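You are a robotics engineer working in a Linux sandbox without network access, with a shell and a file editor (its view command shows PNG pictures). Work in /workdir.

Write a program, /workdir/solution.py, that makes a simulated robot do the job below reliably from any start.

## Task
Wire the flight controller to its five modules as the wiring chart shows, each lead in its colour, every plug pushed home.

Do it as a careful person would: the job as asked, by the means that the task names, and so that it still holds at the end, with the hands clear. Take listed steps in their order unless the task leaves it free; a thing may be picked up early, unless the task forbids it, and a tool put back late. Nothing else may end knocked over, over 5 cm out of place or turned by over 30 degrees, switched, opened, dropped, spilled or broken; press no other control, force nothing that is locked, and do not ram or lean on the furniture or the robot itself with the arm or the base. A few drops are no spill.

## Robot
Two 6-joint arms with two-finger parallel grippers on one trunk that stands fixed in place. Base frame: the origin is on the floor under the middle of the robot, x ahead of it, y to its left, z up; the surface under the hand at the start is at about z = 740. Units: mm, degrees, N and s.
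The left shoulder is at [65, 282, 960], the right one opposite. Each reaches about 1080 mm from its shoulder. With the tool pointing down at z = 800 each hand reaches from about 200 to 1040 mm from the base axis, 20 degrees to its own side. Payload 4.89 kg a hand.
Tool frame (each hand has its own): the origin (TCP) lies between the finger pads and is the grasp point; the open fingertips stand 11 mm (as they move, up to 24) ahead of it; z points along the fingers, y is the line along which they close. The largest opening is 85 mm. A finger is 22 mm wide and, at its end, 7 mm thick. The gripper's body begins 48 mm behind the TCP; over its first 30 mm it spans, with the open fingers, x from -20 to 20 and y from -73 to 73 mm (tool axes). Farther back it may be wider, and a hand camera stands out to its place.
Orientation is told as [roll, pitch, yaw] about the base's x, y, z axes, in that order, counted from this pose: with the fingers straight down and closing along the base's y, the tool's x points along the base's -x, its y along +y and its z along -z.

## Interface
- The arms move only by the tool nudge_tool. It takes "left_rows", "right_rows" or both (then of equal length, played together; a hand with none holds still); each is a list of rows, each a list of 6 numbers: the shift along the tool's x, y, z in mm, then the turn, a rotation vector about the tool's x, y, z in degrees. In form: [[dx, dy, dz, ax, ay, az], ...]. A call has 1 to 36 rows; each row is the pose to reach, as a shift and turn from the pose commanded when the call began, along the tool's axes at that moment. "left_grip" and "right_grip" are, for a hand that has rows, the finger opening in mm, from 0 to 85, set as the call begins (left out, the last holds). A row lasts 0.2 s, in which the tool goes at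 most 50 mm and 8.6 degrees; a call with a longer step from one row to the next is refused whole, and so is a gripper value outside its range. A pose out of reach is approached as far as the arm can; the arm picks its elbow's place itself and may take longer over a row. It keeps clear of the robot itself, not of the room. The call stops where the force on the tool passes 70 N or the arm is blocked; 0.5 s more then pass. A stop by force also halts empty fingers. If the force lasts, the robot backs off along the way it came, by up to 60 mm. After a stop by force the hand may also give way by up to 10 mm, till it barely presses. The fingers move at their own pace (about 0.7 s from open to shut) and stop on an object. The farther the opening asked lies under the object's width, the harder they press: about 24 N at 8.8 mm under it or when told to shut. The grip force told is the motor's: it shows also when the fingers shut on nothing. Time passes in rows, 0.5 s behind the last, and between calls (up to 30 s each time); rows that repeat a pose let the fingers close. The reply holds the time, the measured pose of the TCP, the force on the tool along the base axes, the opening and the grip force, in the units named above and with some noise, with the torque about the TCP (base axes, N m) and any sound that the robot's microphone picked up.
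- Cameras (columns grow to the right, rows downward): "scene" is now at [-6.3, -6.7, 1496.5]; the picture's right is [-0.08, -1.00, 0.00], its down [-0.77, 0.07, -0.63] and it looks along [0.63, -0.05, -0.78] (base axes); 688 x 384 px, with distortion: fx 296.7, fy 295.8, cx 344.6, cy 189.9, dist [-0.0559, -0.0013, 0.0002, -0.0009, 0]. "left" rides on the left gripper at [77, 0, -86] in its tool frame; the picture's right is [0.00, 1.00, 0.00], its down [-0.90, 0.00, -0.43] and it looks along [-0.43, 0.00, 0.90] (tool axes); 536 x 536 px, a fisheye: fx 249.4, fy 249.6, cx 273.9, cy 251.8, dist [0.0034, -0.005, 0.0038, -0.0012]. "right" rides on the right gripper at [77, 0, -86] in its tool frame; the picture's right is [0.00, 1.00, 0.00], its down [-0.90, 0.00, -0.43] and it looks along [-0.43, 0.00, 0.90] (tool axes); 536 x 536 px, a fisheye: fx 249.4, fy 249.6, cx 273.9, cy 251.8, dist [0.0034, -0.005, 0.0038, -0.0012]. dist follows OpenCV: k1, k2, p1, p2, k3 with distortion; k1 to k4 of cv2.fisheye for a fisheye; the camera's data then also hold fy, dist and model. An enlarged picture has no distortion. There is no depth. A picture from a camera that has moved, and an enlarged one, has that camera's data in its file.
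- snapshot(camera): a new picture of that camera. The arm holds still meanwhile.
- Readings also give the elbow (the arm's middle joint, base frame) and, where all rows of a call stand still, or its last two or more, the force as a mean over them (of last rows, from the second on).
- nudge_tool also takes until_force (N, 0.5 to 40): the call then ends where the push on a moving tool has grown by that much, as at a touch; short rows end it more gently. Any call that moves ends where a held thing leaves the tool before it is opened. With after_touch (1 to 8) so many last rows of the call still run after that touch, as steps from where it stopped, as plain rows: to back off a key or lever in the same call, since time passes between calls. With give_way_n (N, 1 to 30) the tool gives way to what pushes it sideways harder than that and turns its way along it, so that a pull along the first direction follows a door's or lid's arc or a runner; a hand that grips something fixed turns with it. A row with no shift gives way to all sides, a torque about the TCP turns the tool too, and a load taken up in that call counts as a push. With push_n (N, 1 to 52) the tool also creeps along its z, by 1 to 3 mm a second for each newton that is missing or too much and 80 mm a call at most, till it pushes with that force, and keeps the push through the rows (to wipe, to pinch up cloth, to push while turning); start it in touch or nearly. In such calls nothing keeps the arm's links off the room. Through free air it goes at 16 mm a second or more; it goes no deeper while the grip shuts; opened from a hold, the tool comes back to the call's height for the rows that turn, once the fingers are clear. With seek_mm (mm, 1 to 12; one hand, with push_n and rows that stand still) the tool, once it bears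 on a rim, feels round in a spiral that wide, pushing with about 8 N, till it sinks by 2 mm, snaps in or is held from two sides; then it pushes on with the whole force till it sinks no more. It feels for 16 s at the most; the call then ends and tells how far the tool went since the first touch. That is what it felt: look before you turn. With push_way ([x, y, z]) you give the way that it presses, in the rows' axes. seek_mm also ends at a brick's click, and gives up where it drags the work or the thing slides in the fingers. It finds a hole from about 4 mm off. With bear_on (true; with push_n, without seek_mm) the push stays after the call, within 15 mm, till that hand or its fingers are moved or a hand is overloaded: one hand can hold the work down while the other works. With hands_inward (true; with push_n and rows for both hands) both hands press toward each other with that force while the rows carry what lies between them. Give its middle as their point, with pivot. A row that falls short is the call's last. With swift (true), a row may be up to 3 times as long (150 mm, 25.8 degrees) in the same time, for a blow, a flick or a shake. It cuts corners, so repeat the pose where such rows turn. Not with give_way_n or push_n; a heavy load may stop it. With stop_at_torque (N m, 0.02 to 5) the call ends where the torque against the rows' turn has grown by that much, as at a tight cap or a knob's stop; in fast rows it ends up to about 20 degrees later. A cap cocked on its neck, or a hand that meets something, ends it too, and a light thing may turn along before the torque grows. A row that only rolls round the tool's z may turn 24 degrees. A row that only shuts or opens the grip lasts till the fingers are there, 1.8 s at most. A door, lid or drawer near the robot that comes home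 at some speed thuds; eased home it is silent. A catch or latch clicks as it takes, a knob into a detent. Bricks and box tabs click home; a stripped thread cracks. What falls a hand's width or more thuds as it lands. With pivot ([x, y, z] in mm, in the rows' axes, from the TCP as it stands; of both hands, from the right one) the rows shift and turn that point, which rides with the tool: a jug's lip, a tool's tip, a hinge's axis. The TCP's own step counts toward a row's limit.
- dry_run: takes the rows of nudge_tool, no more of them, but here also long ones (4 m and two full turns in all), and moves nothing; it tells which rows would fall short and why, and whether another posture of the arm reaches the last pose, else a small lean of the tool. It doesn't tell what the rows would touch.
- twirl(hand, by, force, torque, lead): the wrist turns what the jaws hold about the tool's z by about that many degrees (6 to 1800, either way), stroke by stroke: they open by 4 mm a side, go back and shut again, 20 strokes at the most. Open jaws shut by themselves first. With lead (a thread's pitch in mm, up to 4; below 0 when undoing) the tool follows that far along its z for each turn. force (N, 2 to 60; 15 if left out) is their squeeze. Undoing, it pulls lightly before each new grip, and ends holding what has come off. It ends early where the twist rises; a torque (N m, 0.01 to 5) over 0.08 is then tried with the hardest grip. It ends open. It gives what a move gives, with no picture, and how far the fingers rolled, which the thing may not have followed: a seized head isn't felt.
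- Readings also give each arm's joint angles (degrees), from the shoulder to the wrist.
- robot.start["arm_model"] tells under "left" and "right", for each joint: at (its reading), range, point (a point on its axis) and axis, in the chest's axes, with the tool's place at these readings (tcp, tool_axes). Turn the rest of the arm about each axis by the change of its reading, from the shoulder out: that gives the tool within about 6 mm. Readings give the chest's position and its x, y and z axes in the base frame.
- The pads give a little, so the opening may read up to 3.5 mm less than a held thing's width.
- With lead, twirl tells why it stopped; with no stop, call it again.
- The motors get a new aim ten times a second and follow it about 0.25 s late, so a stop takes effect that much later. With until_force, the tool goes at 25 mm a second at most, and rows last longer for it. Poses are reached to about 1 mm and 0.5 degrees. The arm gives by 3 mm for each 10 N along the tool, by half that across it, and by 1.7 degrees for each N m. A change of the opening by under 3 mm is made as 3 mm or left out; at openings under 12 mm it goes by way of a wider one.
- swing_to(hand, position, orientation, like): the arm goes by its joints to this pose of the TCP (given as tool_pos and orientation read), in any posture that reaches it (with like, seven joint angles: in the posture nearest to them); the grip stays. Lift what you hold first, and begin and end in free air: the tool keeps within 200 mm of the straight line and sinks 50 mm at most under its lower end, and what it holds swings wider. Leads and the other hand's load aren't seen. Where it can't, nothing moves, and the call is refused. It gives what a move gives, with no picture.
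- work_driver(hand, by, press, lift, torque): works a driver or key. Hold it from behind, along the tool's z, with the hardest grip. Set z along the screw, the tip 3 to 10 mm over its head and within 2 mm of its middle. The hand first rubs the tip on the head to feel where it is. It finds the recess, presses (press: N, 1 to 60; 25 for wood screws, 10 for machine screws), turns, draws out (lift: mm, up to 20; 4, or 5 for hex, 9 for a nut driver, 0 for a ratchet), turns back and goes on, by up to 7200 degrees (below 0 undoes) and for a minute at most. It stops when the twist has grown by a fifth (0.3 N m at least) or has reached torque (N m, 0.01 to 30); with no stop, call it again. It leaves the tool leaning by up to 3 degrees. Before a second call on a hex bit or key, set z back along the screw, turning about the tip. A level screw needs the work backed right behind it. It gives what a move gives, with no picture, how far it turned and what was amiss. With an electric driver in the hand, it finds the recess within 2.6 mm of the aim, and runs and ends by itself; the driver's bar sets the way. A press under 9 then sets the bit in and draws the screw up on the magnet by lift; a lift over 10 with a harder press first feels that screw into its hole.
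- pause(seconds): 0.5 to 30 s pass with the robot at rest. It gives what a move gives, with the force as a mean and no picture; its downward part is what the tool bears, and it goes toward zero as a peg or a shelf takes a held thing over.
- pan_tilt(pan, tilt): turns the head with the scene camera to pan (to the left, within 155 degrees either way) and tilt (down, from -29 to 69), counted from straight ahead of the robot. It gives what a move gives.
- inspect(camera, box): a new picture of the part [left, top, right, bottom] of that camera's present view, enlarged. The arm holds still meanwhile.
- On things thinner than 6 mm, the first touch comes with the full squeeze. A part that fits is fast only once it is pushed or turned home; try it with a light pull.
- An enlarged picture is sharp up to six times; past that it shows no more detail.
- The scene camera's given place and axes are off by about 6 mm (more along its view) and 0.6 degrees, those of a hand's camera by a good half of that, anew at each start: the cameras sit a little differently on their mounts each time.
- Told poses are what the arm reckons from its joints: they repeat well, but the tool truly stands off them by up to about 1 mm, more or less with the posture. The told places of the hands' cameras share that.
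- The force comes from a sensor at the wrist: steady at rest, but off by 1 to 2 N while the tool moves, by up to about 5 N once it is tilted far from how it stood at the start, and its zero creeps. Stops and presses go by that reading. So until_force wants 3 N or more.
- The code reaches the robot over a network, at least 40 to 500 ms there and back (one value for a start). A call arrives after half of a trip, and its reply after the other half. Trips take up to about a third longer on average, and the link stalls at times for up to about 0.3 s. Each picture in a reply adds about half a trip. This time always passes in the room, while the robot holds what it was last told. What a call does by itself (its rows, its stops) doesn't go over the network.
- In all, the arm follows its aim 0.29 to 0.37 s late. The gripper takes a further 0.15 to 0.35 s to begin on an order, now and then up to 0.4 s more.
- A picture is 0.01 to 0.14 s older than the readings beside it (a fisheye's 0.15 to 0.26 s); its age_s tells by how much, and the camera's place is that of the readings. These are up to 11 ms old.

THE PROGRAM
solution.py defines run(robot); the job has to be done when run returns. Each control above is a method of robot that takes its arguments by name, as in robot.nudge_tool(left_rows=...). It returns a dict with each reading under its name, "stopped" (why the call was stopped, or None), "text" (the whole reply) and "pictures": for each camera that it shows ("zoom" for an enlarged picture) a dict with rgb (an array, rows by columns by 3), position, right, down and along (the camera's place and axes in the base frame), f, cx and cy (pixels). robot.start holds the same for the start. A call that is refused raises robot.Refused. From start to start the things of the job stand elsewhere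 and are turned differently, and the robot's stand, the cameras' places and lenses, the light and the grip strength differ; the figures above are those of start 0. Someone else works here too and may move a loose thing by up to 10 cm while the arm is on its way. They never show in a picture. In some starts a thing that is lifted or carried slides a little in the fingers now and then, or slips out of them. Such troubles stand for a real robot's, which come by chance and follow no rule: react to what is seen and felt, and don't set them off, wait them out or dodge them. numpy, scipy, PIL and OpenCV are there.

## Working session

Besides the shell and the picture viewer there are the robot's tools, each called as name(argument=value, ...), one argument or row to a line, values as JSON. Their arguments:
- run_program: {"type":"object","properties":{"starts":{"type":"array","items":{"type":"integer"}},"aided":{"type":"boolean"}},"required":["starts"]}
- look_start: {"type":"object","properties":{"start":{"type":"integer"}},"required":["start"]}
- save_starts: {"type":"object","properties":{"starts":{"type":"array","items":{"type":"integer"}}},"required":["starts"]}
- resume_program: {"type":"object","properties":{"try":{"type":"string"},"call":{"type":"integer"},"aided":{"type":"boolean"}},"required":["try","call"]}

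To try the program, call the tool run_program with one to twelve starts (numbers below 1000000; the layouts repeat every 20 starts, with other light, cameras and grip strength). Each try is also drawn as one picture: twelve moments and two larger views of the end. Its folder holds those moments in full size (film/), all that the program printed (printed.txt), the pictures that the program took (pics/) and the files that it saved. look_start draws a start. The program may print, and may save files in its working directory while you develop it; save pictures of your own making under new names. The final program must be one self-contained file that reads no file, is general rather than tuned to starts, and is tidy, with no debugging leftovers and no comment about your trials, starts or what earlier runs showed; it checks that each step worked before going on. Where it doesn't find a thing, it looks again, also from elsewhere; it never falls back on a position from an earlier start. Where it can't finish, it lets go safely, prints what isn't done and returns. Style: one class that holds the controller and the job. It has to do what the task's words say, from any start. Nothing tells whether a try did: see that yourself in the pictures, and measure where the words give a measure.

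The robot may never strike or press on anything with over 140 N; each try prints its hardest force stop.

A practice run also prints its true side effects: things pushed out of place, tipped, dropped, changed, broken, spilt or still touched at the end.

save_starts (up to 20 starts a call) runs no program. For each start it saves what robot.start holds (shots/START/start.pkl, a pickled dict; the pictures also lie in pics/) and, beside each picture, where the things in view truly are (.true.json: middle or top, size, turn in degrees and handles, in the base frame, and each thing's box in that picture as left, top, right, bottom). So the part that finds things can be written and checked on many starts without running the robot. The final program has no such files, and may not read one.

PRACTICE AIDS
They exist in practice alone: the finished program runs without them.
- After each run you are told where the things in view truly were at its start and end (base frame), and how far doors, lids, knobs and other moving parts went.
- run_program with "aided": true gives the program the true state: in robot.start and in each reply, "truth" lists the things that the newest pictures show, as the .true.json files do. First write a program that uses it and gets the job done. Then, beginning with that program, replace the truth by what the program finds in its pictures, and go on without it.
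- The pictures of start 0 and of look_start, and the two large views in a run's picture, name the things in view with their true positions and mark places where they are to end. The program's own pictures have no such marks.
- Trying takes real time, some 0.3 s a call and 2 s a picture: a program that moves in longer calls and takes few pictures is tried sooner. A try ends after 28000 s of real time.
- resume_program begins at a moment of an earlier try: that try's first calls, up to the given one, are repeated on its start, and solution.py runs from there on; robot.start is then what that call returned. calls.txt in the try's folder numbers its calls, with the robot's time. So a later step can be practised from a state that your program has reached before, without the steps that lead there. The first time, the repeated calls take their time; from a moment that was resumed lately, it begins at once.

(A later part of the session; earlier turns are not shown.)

run_program(
  starts=[240,241,242,243,244,245,246,247,248,249,250,251],
)

```text
start 240: the program ran to its end; ended at 711 s after 314 calls; force stops 0; side effects: none; picture: runs/025_start240/film.png
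truly, at the start (base frame, mm): red lead middle [445.0, -399.0, 743.0]; red plug middle [475.0, -291.0, 746.0], turned -27.0 degrees; red plug middle [514.0, -311.0, 746.0], turned -27.0 degrees; yellow lead middle [700.0, 336.0, 743.0]; yellow plug middle [660.0, 231.0, 746.0], turned -10.0 degrees; yellow plug middle [704.0, 224.0, 746.0], turned -10.0 degrees; green lead middle [547.0, 286.0, 743.0]; green plug middle [523.0, 176.0, 746.0], turned -1.0 degrees; green plug middle [567.0, 176.0, 746.0], turned -1.0 degrees; blue lead middle [804.0, -372.0, 743.0]; blue plug middle [757.0, -270.0, 746.0], turned 14.0 degrees; blue plug middle [800.0, -260.0, 746.0], turned 14.0 degrees; white lead middle [778.0, 322.0, 743.0]; white plug middle [780.0, 210.0, 746.0], turned 12.0 degrees; white plug middle [823.0, 220.0, 746.0], turned 12.0 degrees
truly, at the end (base frame, mm): red lead middle [668.0, -7.0, 823.0]; red plug middle [674.0, -50.0, 787.0], turned 83.0 degrees; red plug middle [596.0, 22.0, 787.0], turned 153.0 degrees; yellow lead middle [661.0, 31.0, 822.0]; yellow plug middle [674.0, 94.0, 787.0], turned 143.0 degrees; yellow plug middle [596.0, -14.0, 787.0], turned 69.0 degrees; green lead middle [642.0, -107.0, 859.0]; green plug middle [595.0, -50.0, 787.0], turned -156.0 degrees; green plug middle [674.0, -194.0, 787.0], turned 130.0 degrees; blue lead middle [665.0, -58.0, 817.0]; blue plug middle [596.0, -86.0, 787.0], turned 23.0 degrees; blue plug middle [674.0, 22.0, 787.0], turned 90.0 degrees; white lead middle [649.0, -74.0, 844.0]; white plug middle [596.0, -122.0, 787.0], turned -157.0 degrees; white plug middle [674.0, -122.0, 787.0], turned 130.0 degrees
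All five leads are plugged in.

start 241: the program ran to its end; ended at 724 s after 316 calls; force stops 0; side effects: none; picture: runs/025_start241/film.png
truly, at the start (base frame, mm): red lead middle [633.0, -351.0, 744.0]; red plug middle [648.0, -236.0, 746.0], turned -15.0 degrees; red plug middle [681.0, -256.0, 747.0], turned -20.0 degrees; yellow lead middle [746.0, 395.0, 743.0]; yellow plug middle [705.0, 291.0, 746.0], turned -10.0 degrees; yellow plug middle [748.0, 283.0, 746.0], turned -10.0 degrees; green lead middle [505.0, 330.0, 743.0]; green plug middle [526.0, 220.0, 746.0], turned 22.0 degrees; green plug middle [567.0, 237.0, 746.0], turned 22.0 degrees; blue lead middle [707.0, -315.0, 743.0]; blue plug middle [748.0, -211.0, 746.0], turned -32.0 degrees; blue plug middle [785.0, -235.0, 746.0], turned -34.0 degrees; white lead middle [916.0, 378.0, 743.0]; white plug middle [889.0, 270.0, 746.0], turned -3.0 degrees; white plug middle [932.0, 268.0, 746.0], turned -3.0 degrees; wiring chart middle [977.0, -49.0, 873.0], turned -103.0 degrees
truly, at the end (base frame, mm): red lead middle [719.0, 93.0, 824.0]; red plug middle [724.0, 50.0, 787.0], turned 82.0 degrees; red plug middle [646.0, 122.0, 787.0], turned 154.0 degrees; yellow lead middle [709.0, 133.0, 821.0]; yellow plug middle [724.0, 194.0, 787.0], turned 143.0 degrees; yellow plug middle [646.0, 86.0, 787.0], turned 79.0 degrees; green lead middle [697.0, -4.0, 854.0]; green plug middle [646.0, 50.0, 787.0], turned -157.0 degrees; green plug middle [724.0, -94.0, 787.0], turned 130.0 degrees; blue lead middle [714.0, 42.0, 816.0]; blue plug middle [646.0, 14.0, 787.0], turned 22.0 degrees; blue plug middle [724.0, 122.0, 787.0], turned 85.0 degrees; white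 lead middle [706.0, 23.0, 827.0]; white plug middle [646.0, -22.0, 787.0], turned -156.0 degrees; white plug middle [724.0, -22.0, 787.0], turned 129.0 degrees
All five leads are plugged in.

start 242: the program ran to its end; ended at 749 s after 317 calls; force stops 0; side effects: none; picture: runs/025_start242/film.png
truly, at the start (base frame, mm): red lead middle [486.0, -284.0, 743.0]; red plug middle [404.0, -209.0, 746.0], turned 36.0 degrees; red plug middle [439.0, -183.0, 746.0], turned 36.0 degrees; yellow lead middle [601.0, 312.0, 743.0]; yellow plug middle [613.0, 201.0, 746.0], turned 18.0 degrees; yellow plug middle [655.0, 214.0, 746.0], turned 18.0 degrees; green lead middle [423.0, 278.0, 743.0]; green plug middle [419.0, 166.0, 746.0], turned 9.0 degrees; green plug middle [462.0, 173.0, 746.0], turned 9.0 degrees; blue lead middle [718.0, -385.0, 743.0]; blue plug middle [711.0, -273.0, 746.0], turned -8.0 degrees; blue plug middle [755.0, -279.0, 746.0], turned -8.0 degrees; white lead middle [757.0, 287.0, 743.0]; white plug middle [709.0, 186.0, 746.0], turned -14.0 degrees; white plug middle [752.0, 175.0, 746.0], turned -14.0 degrees; wiring chart middle [903.0, -41.0, 873.0], turned -96.0 degrees
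truly, at the end (base frame, mm): red lead middle [620.0, -6.0, 825.0]; red plug middle [624.0, -50.0, 787.0], turned 83.0 degrees; red plug middle [546.0, 22.0, 787.0], turned 155.0 degrees; yellow lead middle [609.0, 33.0, 821.0]; yellow plug middle [624.0, 94.0, 787.0], turned 144.0 degrees; yellow plug middle [546.0, -14.0, 787.0], turned 79.0 degrees; green lead middle [591.0, -103.0, 853.0]; green plug middle [546.0, -50.0, 787.0], turned -156.0 degrees; green plug middle [624.0, -194.0, 787.0], turned 129.0 degrees; blue lead middle [615.0, -60.0, 816.0]; blue plug middle [546.0, -86.0, 787.0], turned 22.0 degrees; blue plug middle [624.0, 22.0, 787.0], turned 96.0 degrees; white lead middle [607.0, -74.0, 833.0]; white plug middle [546.0, -122.0, 787.0], turned -156.0 degrees; white plug middle [624.0, -122.0, 787.0], turned 130.0 degrees
All five leads are plugged in.

start 243: the program ran to its end; ended at 815 s after 340 calls; force stops 0; side effects: none; picture: runs/025_start243/film.png
truly, at the start (base frame, mm): red lead middle [657.0, -254.0, 744.0]; red plug middle [614.0, -149.0, 746.0], turned 12.0 degrees; red plug middle [658.0, -143.0, 746.0], turned 9.0 degrees; yellow lead middle [807.0, 429.0, 743.0]; yellow plug middle [766.0, 325.0, 746.0], turned -10.0 degrees; yellow plug middle [809.0, 317.0, 746.0], turned -10.0 degrees; green lead middle [684.0, 432.0, 743.0]; green plug middle [634.0, 332.0, 746.0], turned -15.0 degrees; green plug middle [677.0, 321.0, 746.0], turned -15.0 degrees; blue lead middle [711.0, -221.0, 744.0]; blue plug middle [738.0, -113.0, 746.0], turned -23.0 degrees; blue plug middle [779.0, -130.0, 746.0], turned -26.0 degrees; white lead middle [937.0, 397.0, 743.0]; white plug middle [933.0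, 285.0, 746.0], turned 9.0 degrees; white plug middle [977.0, 292.0, 746.0], turned 9.0 degrees; wiring chart middle [1007.0, -20.0, 873.0], turned -80.0 degrees
truly, at the end (base frame, mm): red lead middle [768.0, 144.0, 823.0]; red plug middle [774.0, 100.0, 787.0], turned 83.0 degrees; red plug middle [696.0, 172.0, 787.0], turned 154.0 degrees; yellow lead middle [761.0, 182.0, 821.0]; yellow plug middle [774.0, 244.0, 787.0], turned 143.0 degrees; yellow plug middle [696.0, 136.0, 787.0], turned 67.0 degrees; green lead middle [755.0, 47.0, 840.0]; green plug middle [696.0, 100.0, 787.0], turned -156.0 degrees; green plug middle [774.0, -44.0, 787.0], turned 130.0 degrees; blue lead middle [709.0, 124.0, 810.0]; blue plug middle [696.0, 64.0, 787.0], turned -24.0 degrees; blue plug middle [774.0, 172.0, 787.0], turned -137.0 degrees; white lead middle [751.0, 73.0, 816.0]; white plug middle [696.0, 28.0, 787.0], turned -157.0 degrees; white plug middle [774.0, 28.0, 787.0], turned 130.0 degrees
yellow lead in work: a plug slipped out of the fingers
All five leads are plugged in.

start 244: the program ran to its end; ended at 708 s after 311 calls; force stops 0; side effects: none; picture: runs/025_start244/film.png
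truly, at the start (base frame, mm): red lead middle [488.0, -322.0, 743.0]; red plug middle [502.0, -211.0, 746.0], turned -19.0 degrees; red plug middle [544.0, -225.0, 746.0], turned -19.0 degrees; yellow lead middle [789.0, 214.0, 743.0]; yellow plug middle [764.0, 104.0, 746.0], turned -1.0 degrees; yellow plug middle [808.0, 104.0, 746.0], turned -1.0 degrees; green lead middle [537.0, 233.0, 743.0]; green plug middle [464.0, 149.0, 746.0], turned -30.0 degrees; green plug middle [502.0, 127.0, 746.0], turned -30.0 degrees; blue lead middle [644.0, -391.0, 743.0]; blue plug middle [686.0, -288.0, 746.0], turned -33.0 degrees; blue plug middle [722.0, -312.0, 746.0], turned -33.0 degrees; white lead middle [825.0, 312.0, 744.0]; white plug middle [794.0, 204.0, 747.0], turned -7.0 degrees; white plug middle [838.0, 201.0, 746.0], turned -5.0 degrees
truly, at the end (base frame, mm): red lead middle [670.0, -6.0, 825.0]; red plug middle [674.0, -50.0, 787.0], turned 83.0 degrees; red plug middle [596.0, 22.0, 787.0], turned 156.0 degrees; yellow lead middle [643.0, 25.0, 884.0]; yellow plug middle [596.0, -14.0, 787.0], turned 71.0 degrees; yellow plug middle [674.0, 94.0, 787.0], turned 144.0 degrees; green lead middle [638.0, -109.0, 848.0]; green plug middle [596.0, -50.0, 787.0], turned -157.0 degrees; green plug middle [674.0, -194.0, 787.0], turned 129.0 degrees; blue lead middle [665.0, -59.0, 817.0]; blue plug middle [596.0, -86.0, 787.0], turned 22.0 degrees; blue plug middle [674.0, 22.0, 787.0], turned 87.0 degrees; white lead middle [653.0, -120.0, 892.0]; white plug middle [674.0, -122.0, 787.0], turned 135.0 degrees; white plug middle [596.0, -122.0, 787.0], turned -157.0 degrees
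All five leads are plugged in.

start 245: the program ran to its end; ended at 702 s after 317 calls; force stops 0; side effects: none; picture: runs/025_start245/film.png
truly, at the start (base frame, mm): red lead middle [583.0, -304.0, 743.0]; red plug middle [597.0, -193.0, 746.0], turned -19.0 degrees; red plug middle [639.0, -207.0, 746.0], turned -19.0 degrees; yellow lead middle [764.0, 420.0, 743.0]; yellow plug middle [765.0, 308.0, 746.0], turned 12.0 degrees; yellow plug middle [808.0, 317.0, 746.0], turned 12.0 degrees; green lead middle [565.0, 353.0, 743.0]; green plug middle [570.0, 241.0, 746.0], turned 14.0 degrees; green plug middle [612.0, 252.0, 746.0], turned 14.0 degrees; blue lead middle [791.0, -283.0, 743.0]; blue plug middle [732.0, -188.0, 746.0], turned 21.0 degrees; blue plug middle [773.0, -172.0, 746.0], turned 21.0 degrees; white lead middle [965.0, 375.0, 743.0]; white plug middle [915.0, 275.0, 746.0], turned -15.0 degrees; white plug middle [957.0, 263.0, 746.0], turned -15.0 degrees
truly, at the end (base frame, mm): red lead middle [769.0, 93.0, 824.0]; red plug middle [774.0, 50.0, 787.0], turned 83.0 degrees; red plug middle [696.0, 122.0, 787.0], turned 154.0 degrees; yellow lead middle [761.0, 132.0, 821.0]; yellow plug middle [774.0, 194.0, 787.0], turned 144.0 degrees; yellow plug middle [696.0, 86.0, 787.0], turned 69.0 degrees; green lead middle [762.0, -2.0, 849.0]; green plug middle [696.0, 50.0, 787.0], turned -157.0 degrees; green plug middle [774.0, -94.0, 787.0], turned 130.0 degrees; blue lead middle [764.0, 42.0, 817.0]; blue plug middle [696.0, 14.0, 787.0], turned 23.0 degrees; blue plug middle [774.0, 122.0, 787.0], turned 85.0 degrees; white lead middle [742.0, 33.0, 842.0]; white plug middle [696.0, -22.0,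 787.0], turned -157.0 degrees; white plug middle [774.0, -22.0, 787.0], turned 129.0 degrees
All five leads are plugged in.

start 246: the program ran to its end; ended at 716 s after 318 calls; force stops 0; side effects: none; picture: runs/025_start246/film.png
truly, at the start (base frame, mm): red lead middle [523.0, -333.0, 743.0]; red plug middle [499.0, -224.0, 746.0], turned 1.0 degrees; red plug middle [543.0, -223.0, 746.0], turned 1.0 degrees; yellow lead middle [674.0, 344.0, 743.0]; yellow plug middle [660.0, 233.0, 746.0], turned 4.0 degrees; yellow plug middle [704.0, 237.0, 746.0], turned 4.0 degrees; green lead middle [450.0, 227.0, 743.0]; green plug middle [491.0, 123.0, 746.0], turned 33.0 degrees; green plug middle [528.0, 147.0, 746.0], turned 33.0 degrees; blue lead middle [795.0, -376.0, 743.0]; blue plug middle [733.0, -282.0, 746.0], turned 22.0 degrees; blue plug middle [773.0, -266.0, 746.0], turned 22.0 degrees; white lead middle [809.0, 331.0, 743.0]; white plug middle [787.0, 221.0, 746.0], turned 0.0 degrees; white plug middle [831.0, 221.0, 746.0], turned 0.0 degrees
truly, at the end (base frame, mm): red lead middle [669.0, 43.0, 824.0]; red plug middle [674.0, 0.0, 787.0], turned 83.0 degrees; red plug middle [596.0, 72.0, 787.0], turned 155.0 degrees; yellow lead middle [660.0, 83.0, 821.0]; yellow plug middle [674.0, 144.0, 787.0], turned 144.0 degrees; yellow plug middle [596.0, 36.0, 787.0], turned 79.0 degrees; green lead middle [644.0, -54.0, 854.0]; green plug middle [595.0, 0.0, 787.0], turned -157.0 degrees; green plug middle [674.0, -144.0, 787.0], turned 129.0 degrees; blue lead middle [663.0, -9.0, 817.0]; blue plug middle [596.0, -36.0, 787.0], turned 23.0 degrees; blue plug middle [674.0, 72.0, 787.0], turned 85.0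 degrees; white lead middle [656.0, -27.0, 826.0]; white plug middle [596.0, -72.0, 787.0], turned -157.0 degrees; white plug middle [674.0, -72.0, 787.0], turned 129.0 degrees
All five leads are plugged in.

start 247: the program ran to its end; ended at 769 s after 318 calls; force stops 0; side effects: none; picture: runs/025_start247/film.png
truly, at the start (base frame, mm): red lead middle [536.0, -363.0, 743.0]; red plug middle [549.0, -252.0, 746.0], turned -18.0 degrees; red plug middle [591.0, -266.0, 746.0], turned -18.0 degrees; yellow lead middle [806.0, 263.0, 743.0]; yellow plug middle [766.0, 158.0, 746.0], turned -9.0 degrees; yellow plug middle [810.0, 151.0, 746.0], turned -9.0 degrees; green lead middle [711.0, 276.0, 743.0]; green plug middle [639.0, 191.0, 746.0], turned -29.0 degrees; green plug middle [677.0, 170.0, 746.0], turned -29.0 degrees; blue lead middle [736.0, -428.0, 743.0]; blue plug middle [696.0, -324.0, 746.0], turned 10.0 degrees; blue plug middle [739.0, -317.0, 746.0], turned 10.0 degrees; white lead middle [883.0, 250.0, 743.0]; white plug middle [865.0, 140.0, 746.0], turned 2.0 degrees; white plug middle [909.0, 141.0, 746.0], turned 2.0 degrees
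truly, at the end (base frame, mm): red lead middle [768.0, -57.0, 823.0]; red plug middle [774.0, -100.0, 787.0], turned 83.0 degrees; red plug middle [696.0, -28.0, 787.0], turned 153.0 degrees; yellow lead middle [760.0, -17.0, 821.0]; yellow plug middle [774.0, 44.0, 787.0], turned 143.0 degrees; yellow plug middle [696.0, -64.0, 787.0], turned 80.0 degrees; green lead middle [746.0, -150.0, 847.0]; green plug middle [696.0, -100.0, 787.0], turned -156.0 degrees; green plug middle [774.0, -244.0, 787.0], turned 128.0 degrees; blue lead middle [766.0, -109.0, 816.0]; blue plug middle [696.0, -136.0, 787.0], turned 22.0 degrees; blue plug middle [774.0, -28.0, 787.0], turned 95.0 degrees; white lead middle [744.0, -118.0, 839.0]; white plug middle [696.0, -172.0, 787.0], turned -156.0 degrees; white plug middle [774.0, -172.0, 787.0], turned 129.0 degrees
All five leads are plugged in.

start 248: the program ran to its end; ended at 790 s after 340 calls; force stops 0; side effects: none; picture: runs/025_start248/film.png
truly, at the start (base frame, mm): red lead middle [577.0, -205.0, 743.0]; red plug middle [542.0, -99.0, 746.0], turned 7.0 degrees; red plug middle [586.0, -94.0, 746.0], turned 7.0 degrees; yellow lead middle [765.0, 445.0, 744.0]; yellow plug middle [711.0, 346.0, 747.0], turned -24.0 degrees; yellow plug middle [754.0, 334.0, 747.0], turned -18.0 degrees; green lead middle [518.0, 458.0, 743.0]; green plug middle [529.0, 347.0, 746.0], turned 17.0 degrees; green plug middle [571.0, 360.0, 746.0], turned 17.0 degrees; blue lead middle [697.0, -250.0, 743.0]; blue plug middle [710.0, -139.0, 746.0], turned -18.0 degrees; blue plug middle [752.0, -152.0, 746.0], turned -18.0 degrees; white lead middle [772.0, 403.0, 744.0]; white plug middle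 [818.0, 302.0, 746.0], turned 36.0 degrees; white plug middle [854.0, 325.0, 746.0], turned 38.0 degrees
truly, at the end (base frame, mm): red lead middle [719.0, 143.0, 823.0]; red plug middle [724.0, 100.0, 787.0], turned 83.0 degrees; red plug middle [646.0, 172.0, 787.0], turned 154.0 degrees; yellow lead middle [675.0, 174.0, 819.0]; yellow plug middle [724.0, 244.0, 787.0], turned -136.0 degrees; yellow plug middle [646.0, 136.0, 787.0], turned -125.0 degrees; green lead middle [690.0, 48.0, 850.0]; green plug middle [646.0, 100.0, 787.0], turned -157.0 degrees; green plug middle [724.0, -44.0, 787.0], turned 131.0 degrees; blue lead middle [713.0, 93.0, 817.0]; blue plug middle [646.0, 64.0, 787.0], turned 23.0 degrees; blue plug middle [724.0, 172.0, 787.0], turned 84.0 degrees; white lead middle [706.0, 73.0, 828.0]; white plug middle [646.0, 28.0, 787.0], turned -157.0 degrees; white plug middle [724.0, 28.0, 787.0], turned 132.0 degrees
yellow lead in work: a plug sits too askew in the fingers
All five leads are plugged in.

start 249: the program ran to its end; ended at 718 s after 315 calls; force stops 0; side effects: none; picture: runs/025_start249/film.png
truly, at the start (base frame, mm): red lead middle [556.0, -214.0, 743.0]; red plug middle [533.0, -105.0, 746.0], turned 0.0 degrees; red plug middle [577.0, -104.0, 746.0], turned 0.0 degrees; yellow lead middle [788.0, 486.0, 743.0]; yellow plug middle [727.0, 392.0, 746.0], turned -22.0 degrees; yellow plug middle [767.0, 376.0, 746.0], turned -22.0 degrees; green lead middle [579.0, 393.0, 743.0]; green plug middle [540.0, 288.0, 746.0], turned -9.0 degrees; green plug middle [584.0, 281.0, 746.0], turned -9.0 degrees; blue lead middle [727.0, -249.0, 743.0]; blue plug middle [770.0, -146.0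, 746.0], turned -34.0 degrees; blue plug middle [807.0, -171.0, 746.0], turned -34.0 degrees; white lead middle [880.0, 460.0, 743.0]; white plug middle [855.0, 351.0, 746.0], turned -2.0 degrees; white plug middle [899.0, 350.0, 746.0], turned -2.0 degrees; wiring chart middle [994.0, 86.0, 873.0], turned -89.0 degrees
truly, at the end (base frame, mm): red lead middle [719.0, 143.0, 824.0]; red plug middle [724.0, 100.0, 787.0], turned 83.0 degrees; red plug middle [646.0, 172.0, 787.0], turned 154.0 degrees; yellow lead middle [709.0, 184.0, 821.0]; yellow plug middle [724.0, 245.0, 787.0], turned 143.0 degrees; yellow plug middle [646.0, 136.0, 787.0], turned 79.0 degrees; green lead middle [708.0, 49.0, 852.0]; green plug middle [646.0, 100.0, 787.0], turned -157.0 degrees; green plug middle [724.0, -44.0, 787.0], turned 128.0 degrees; blue lead middle [715.0, 93.0, 817.0]; blue plug middle [646.0, 64.0, 787.0], turned 22.0 degrees; blue plug middle [724.0, 172.0, 787.0], turned 86.0 degrees; white lead middle [692.0, 82.0, 846.0]; white plug middle [646.0, 28.0, 787.0], turned -157.0 degrees; white plug middle [724.0, 28.0, 787.0], turned 128.0 degrees
All five leads are plugged in.

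start 250: the program ran to its end; ended at 765 s after 342 calls; force stops 0; side effects: none; picture: runs/025_start250/film.png
truly, at the start (base frame, mm): red lead middle [501.0, -348.0, 743.0]; red plug middle [511.0, -237.0, 746.0], turned -17.0 degrees; red plug middle [554.0, -249.0, 746.0], turned -17.0 degrees; yellow lead middle [707.0, 387.0, 744.0]; yellow plug middle [667.0, 279.0, 746.0], turned -7.0 degrees; yellow plug middle [712.0, 279.0, 746.0], turned -11.0 degrees; green lead middle [532.0, 345.0, 743.0]; green plug middle [518.0, 234.0, 746.0], turned 4.0 degrees; green plug middle [562.0, 237.0, 746.0], turned 4.0 degrees; blue lead middle [707.0, -367.0, 743.0]; blue plug middle [677.0, -259.0, 746.0], turned 4.0 degrees; blue plug middle [721.0, -256.0, 746.0], turned 4.0 degrees; white lead middle [779.0, 379.0, 744.0]; white plug middle [776.0, 270.0, 746.0], turned 3.0 degrees; white plug middle [819.0, 272.0, 746.0], turned 11.0 degrees
truly, at the end (base frame, mm): red lead middle [669.0, 44.0, 823.0]; red plug middle [674.0, 0.0, 787.0], turned 82.0 degrees; red plug middle [596.0, 72.0, 787.0], turned 154.0 degrees; yellow lead middle [625.0, 75.0, 819.0]; yellow plug middle [674.0, 144.0, 787.0], turned -142.0 degrees; yellow plug middle [596.0, 36.0, 787.0], turned -130.0 degrees; green lead middle [648.0, -53.0, 852.0]; green plug middle [596.0, 0.0, 787.0], turned -157.0 degrees; green plug middle [674.0, -144.0, 787.0], turned 130.0 degrees; blue lead middle [665.0, -8.0, 816.0]; blue plug middle [596.0, -36.0, 787.0], turned 23.0 degrees; blue plug middle [674.0, 72.0, 787.0], turned 85.0 degrees; white lead middle [643.0, -18.0, 841.0]; white plug middle [595.0, -72.0, 787.0], turned -158.0 degrees; white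 plug middle [674.0, -72.0, 787.0], turned 131.0 degrees
yellow lead in work: a plug sits too askew in the fingers
All five leads are plugged in.

start 251: the program ran to its end; ended at 879 s after 376 calls; force stops 0; side effects: none; picture: runs/025_start251/film.png
truly, at the start (base frame, mm): red lead middle [464.0, -419.0, 743.0]; red plug middle [464.0, -307.0, 746.0], turned -11.0 degrees; red plug middle [508.0, -316.0, 746.0], turned -11.0 degrees; yellow lead middle [715.0, 259.0, 743.0]; yellow plug middle [671.0, 156.0, 746.0], turned -12.0 degrees; yellow plug middle [714.0, 147.0, 746.0], turned -12.0 degrees; green lead middle [465.0, 206.0, 743.0]; green plug middle [455.0, 95.0, 746.0], turned 6.0 degrees; green plug middle [498.0, 99.0, 746.0], turned 6.0 degrees; blue lead middle [742.0, -428.0, 743.0]; blue plug middle [735.0, -316.0, 746.0], turned -8.0 degrees; blue plug middle [779.0, -322.0, 746.0], turned -8.0 degrees; white lead middle [770.0, 142.0, 743.0]; white plug middle [773.0, 30.0, 746.0], turned 13.0 degrees; white plug middle [816.0, 40.0, 746.0], turned 13.0 degrees; wiring chart middle [996.0, -111.0, 873.0], turned -88.0 degrees
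truly, at the end (base frame, mm): red lead middle [672.0, -41.0, 861.0]; red plug middle [596.0, -28.0, 787.0], turned 149.0 degrees; red plug middle [674.0, -100.0, 787.0], turned 82.0 degrees; yellow lead middle [657.0, -15.0, 821.0]; yellow plug middle [674.0, 44.0, 787.0], turned 143.0 degrees; yellow plug middle [596.0, -64.0, 787.0], turned 80.0 degrees; green lead middle [650.0, -154.0, 883.0]; green plug middle [674.0, -244.0, 787.0], turned 137.0 degrees; green plug middle [596.0, -100.0, 787.0], turned -156.0 degrees; blue lead middle [653.0, -95.0, 821.0]; blue plug middle [596.0, -136.0, 787.0], turned 23.0 degrees; blue plug middle [674.0, -28.0, 787.0], turned 86.0 degrees; white lead middle [646.0, -156.0, 883.0]; white plug middle [674.0, -172.0, 787.0], turned 131.0 degrees; white plug middle [596.0, -172.0, 787.0], turned -157.0 degrees
red lead in work: a plug slipped out of the fingers
red lead in work: a plug slipped out of the fingers
green lead in work: a plug slipped out of the fingers
green lead in work: a plug slipped out of the fingers
All five leads are plugged in.
```

View /workdir/runs/025_start251/film.png

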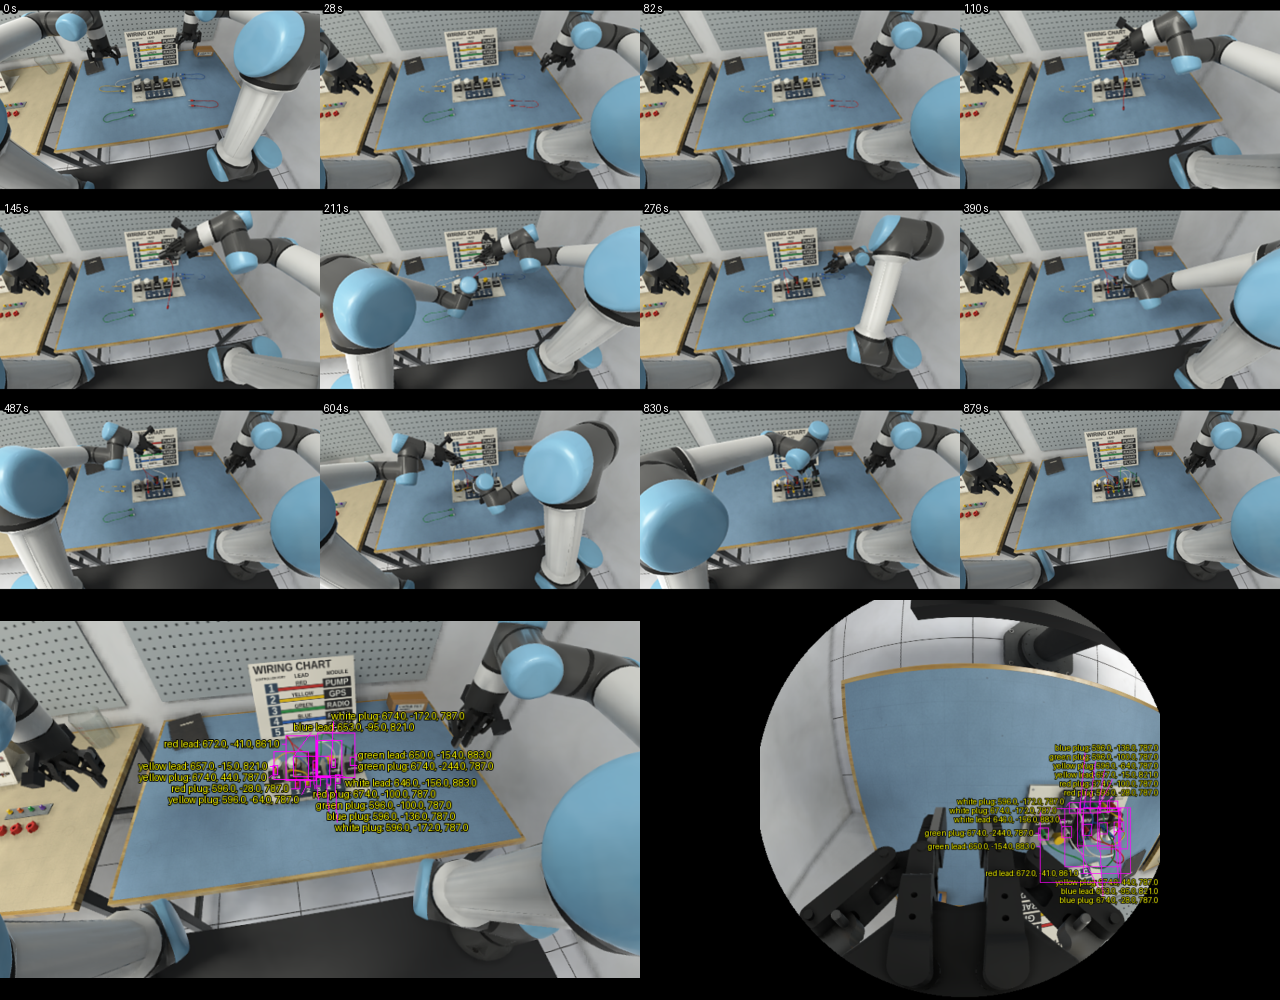

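```bash
cd /workdir && cp solution.py v/solution_025.py
```

```text
(no output)
```

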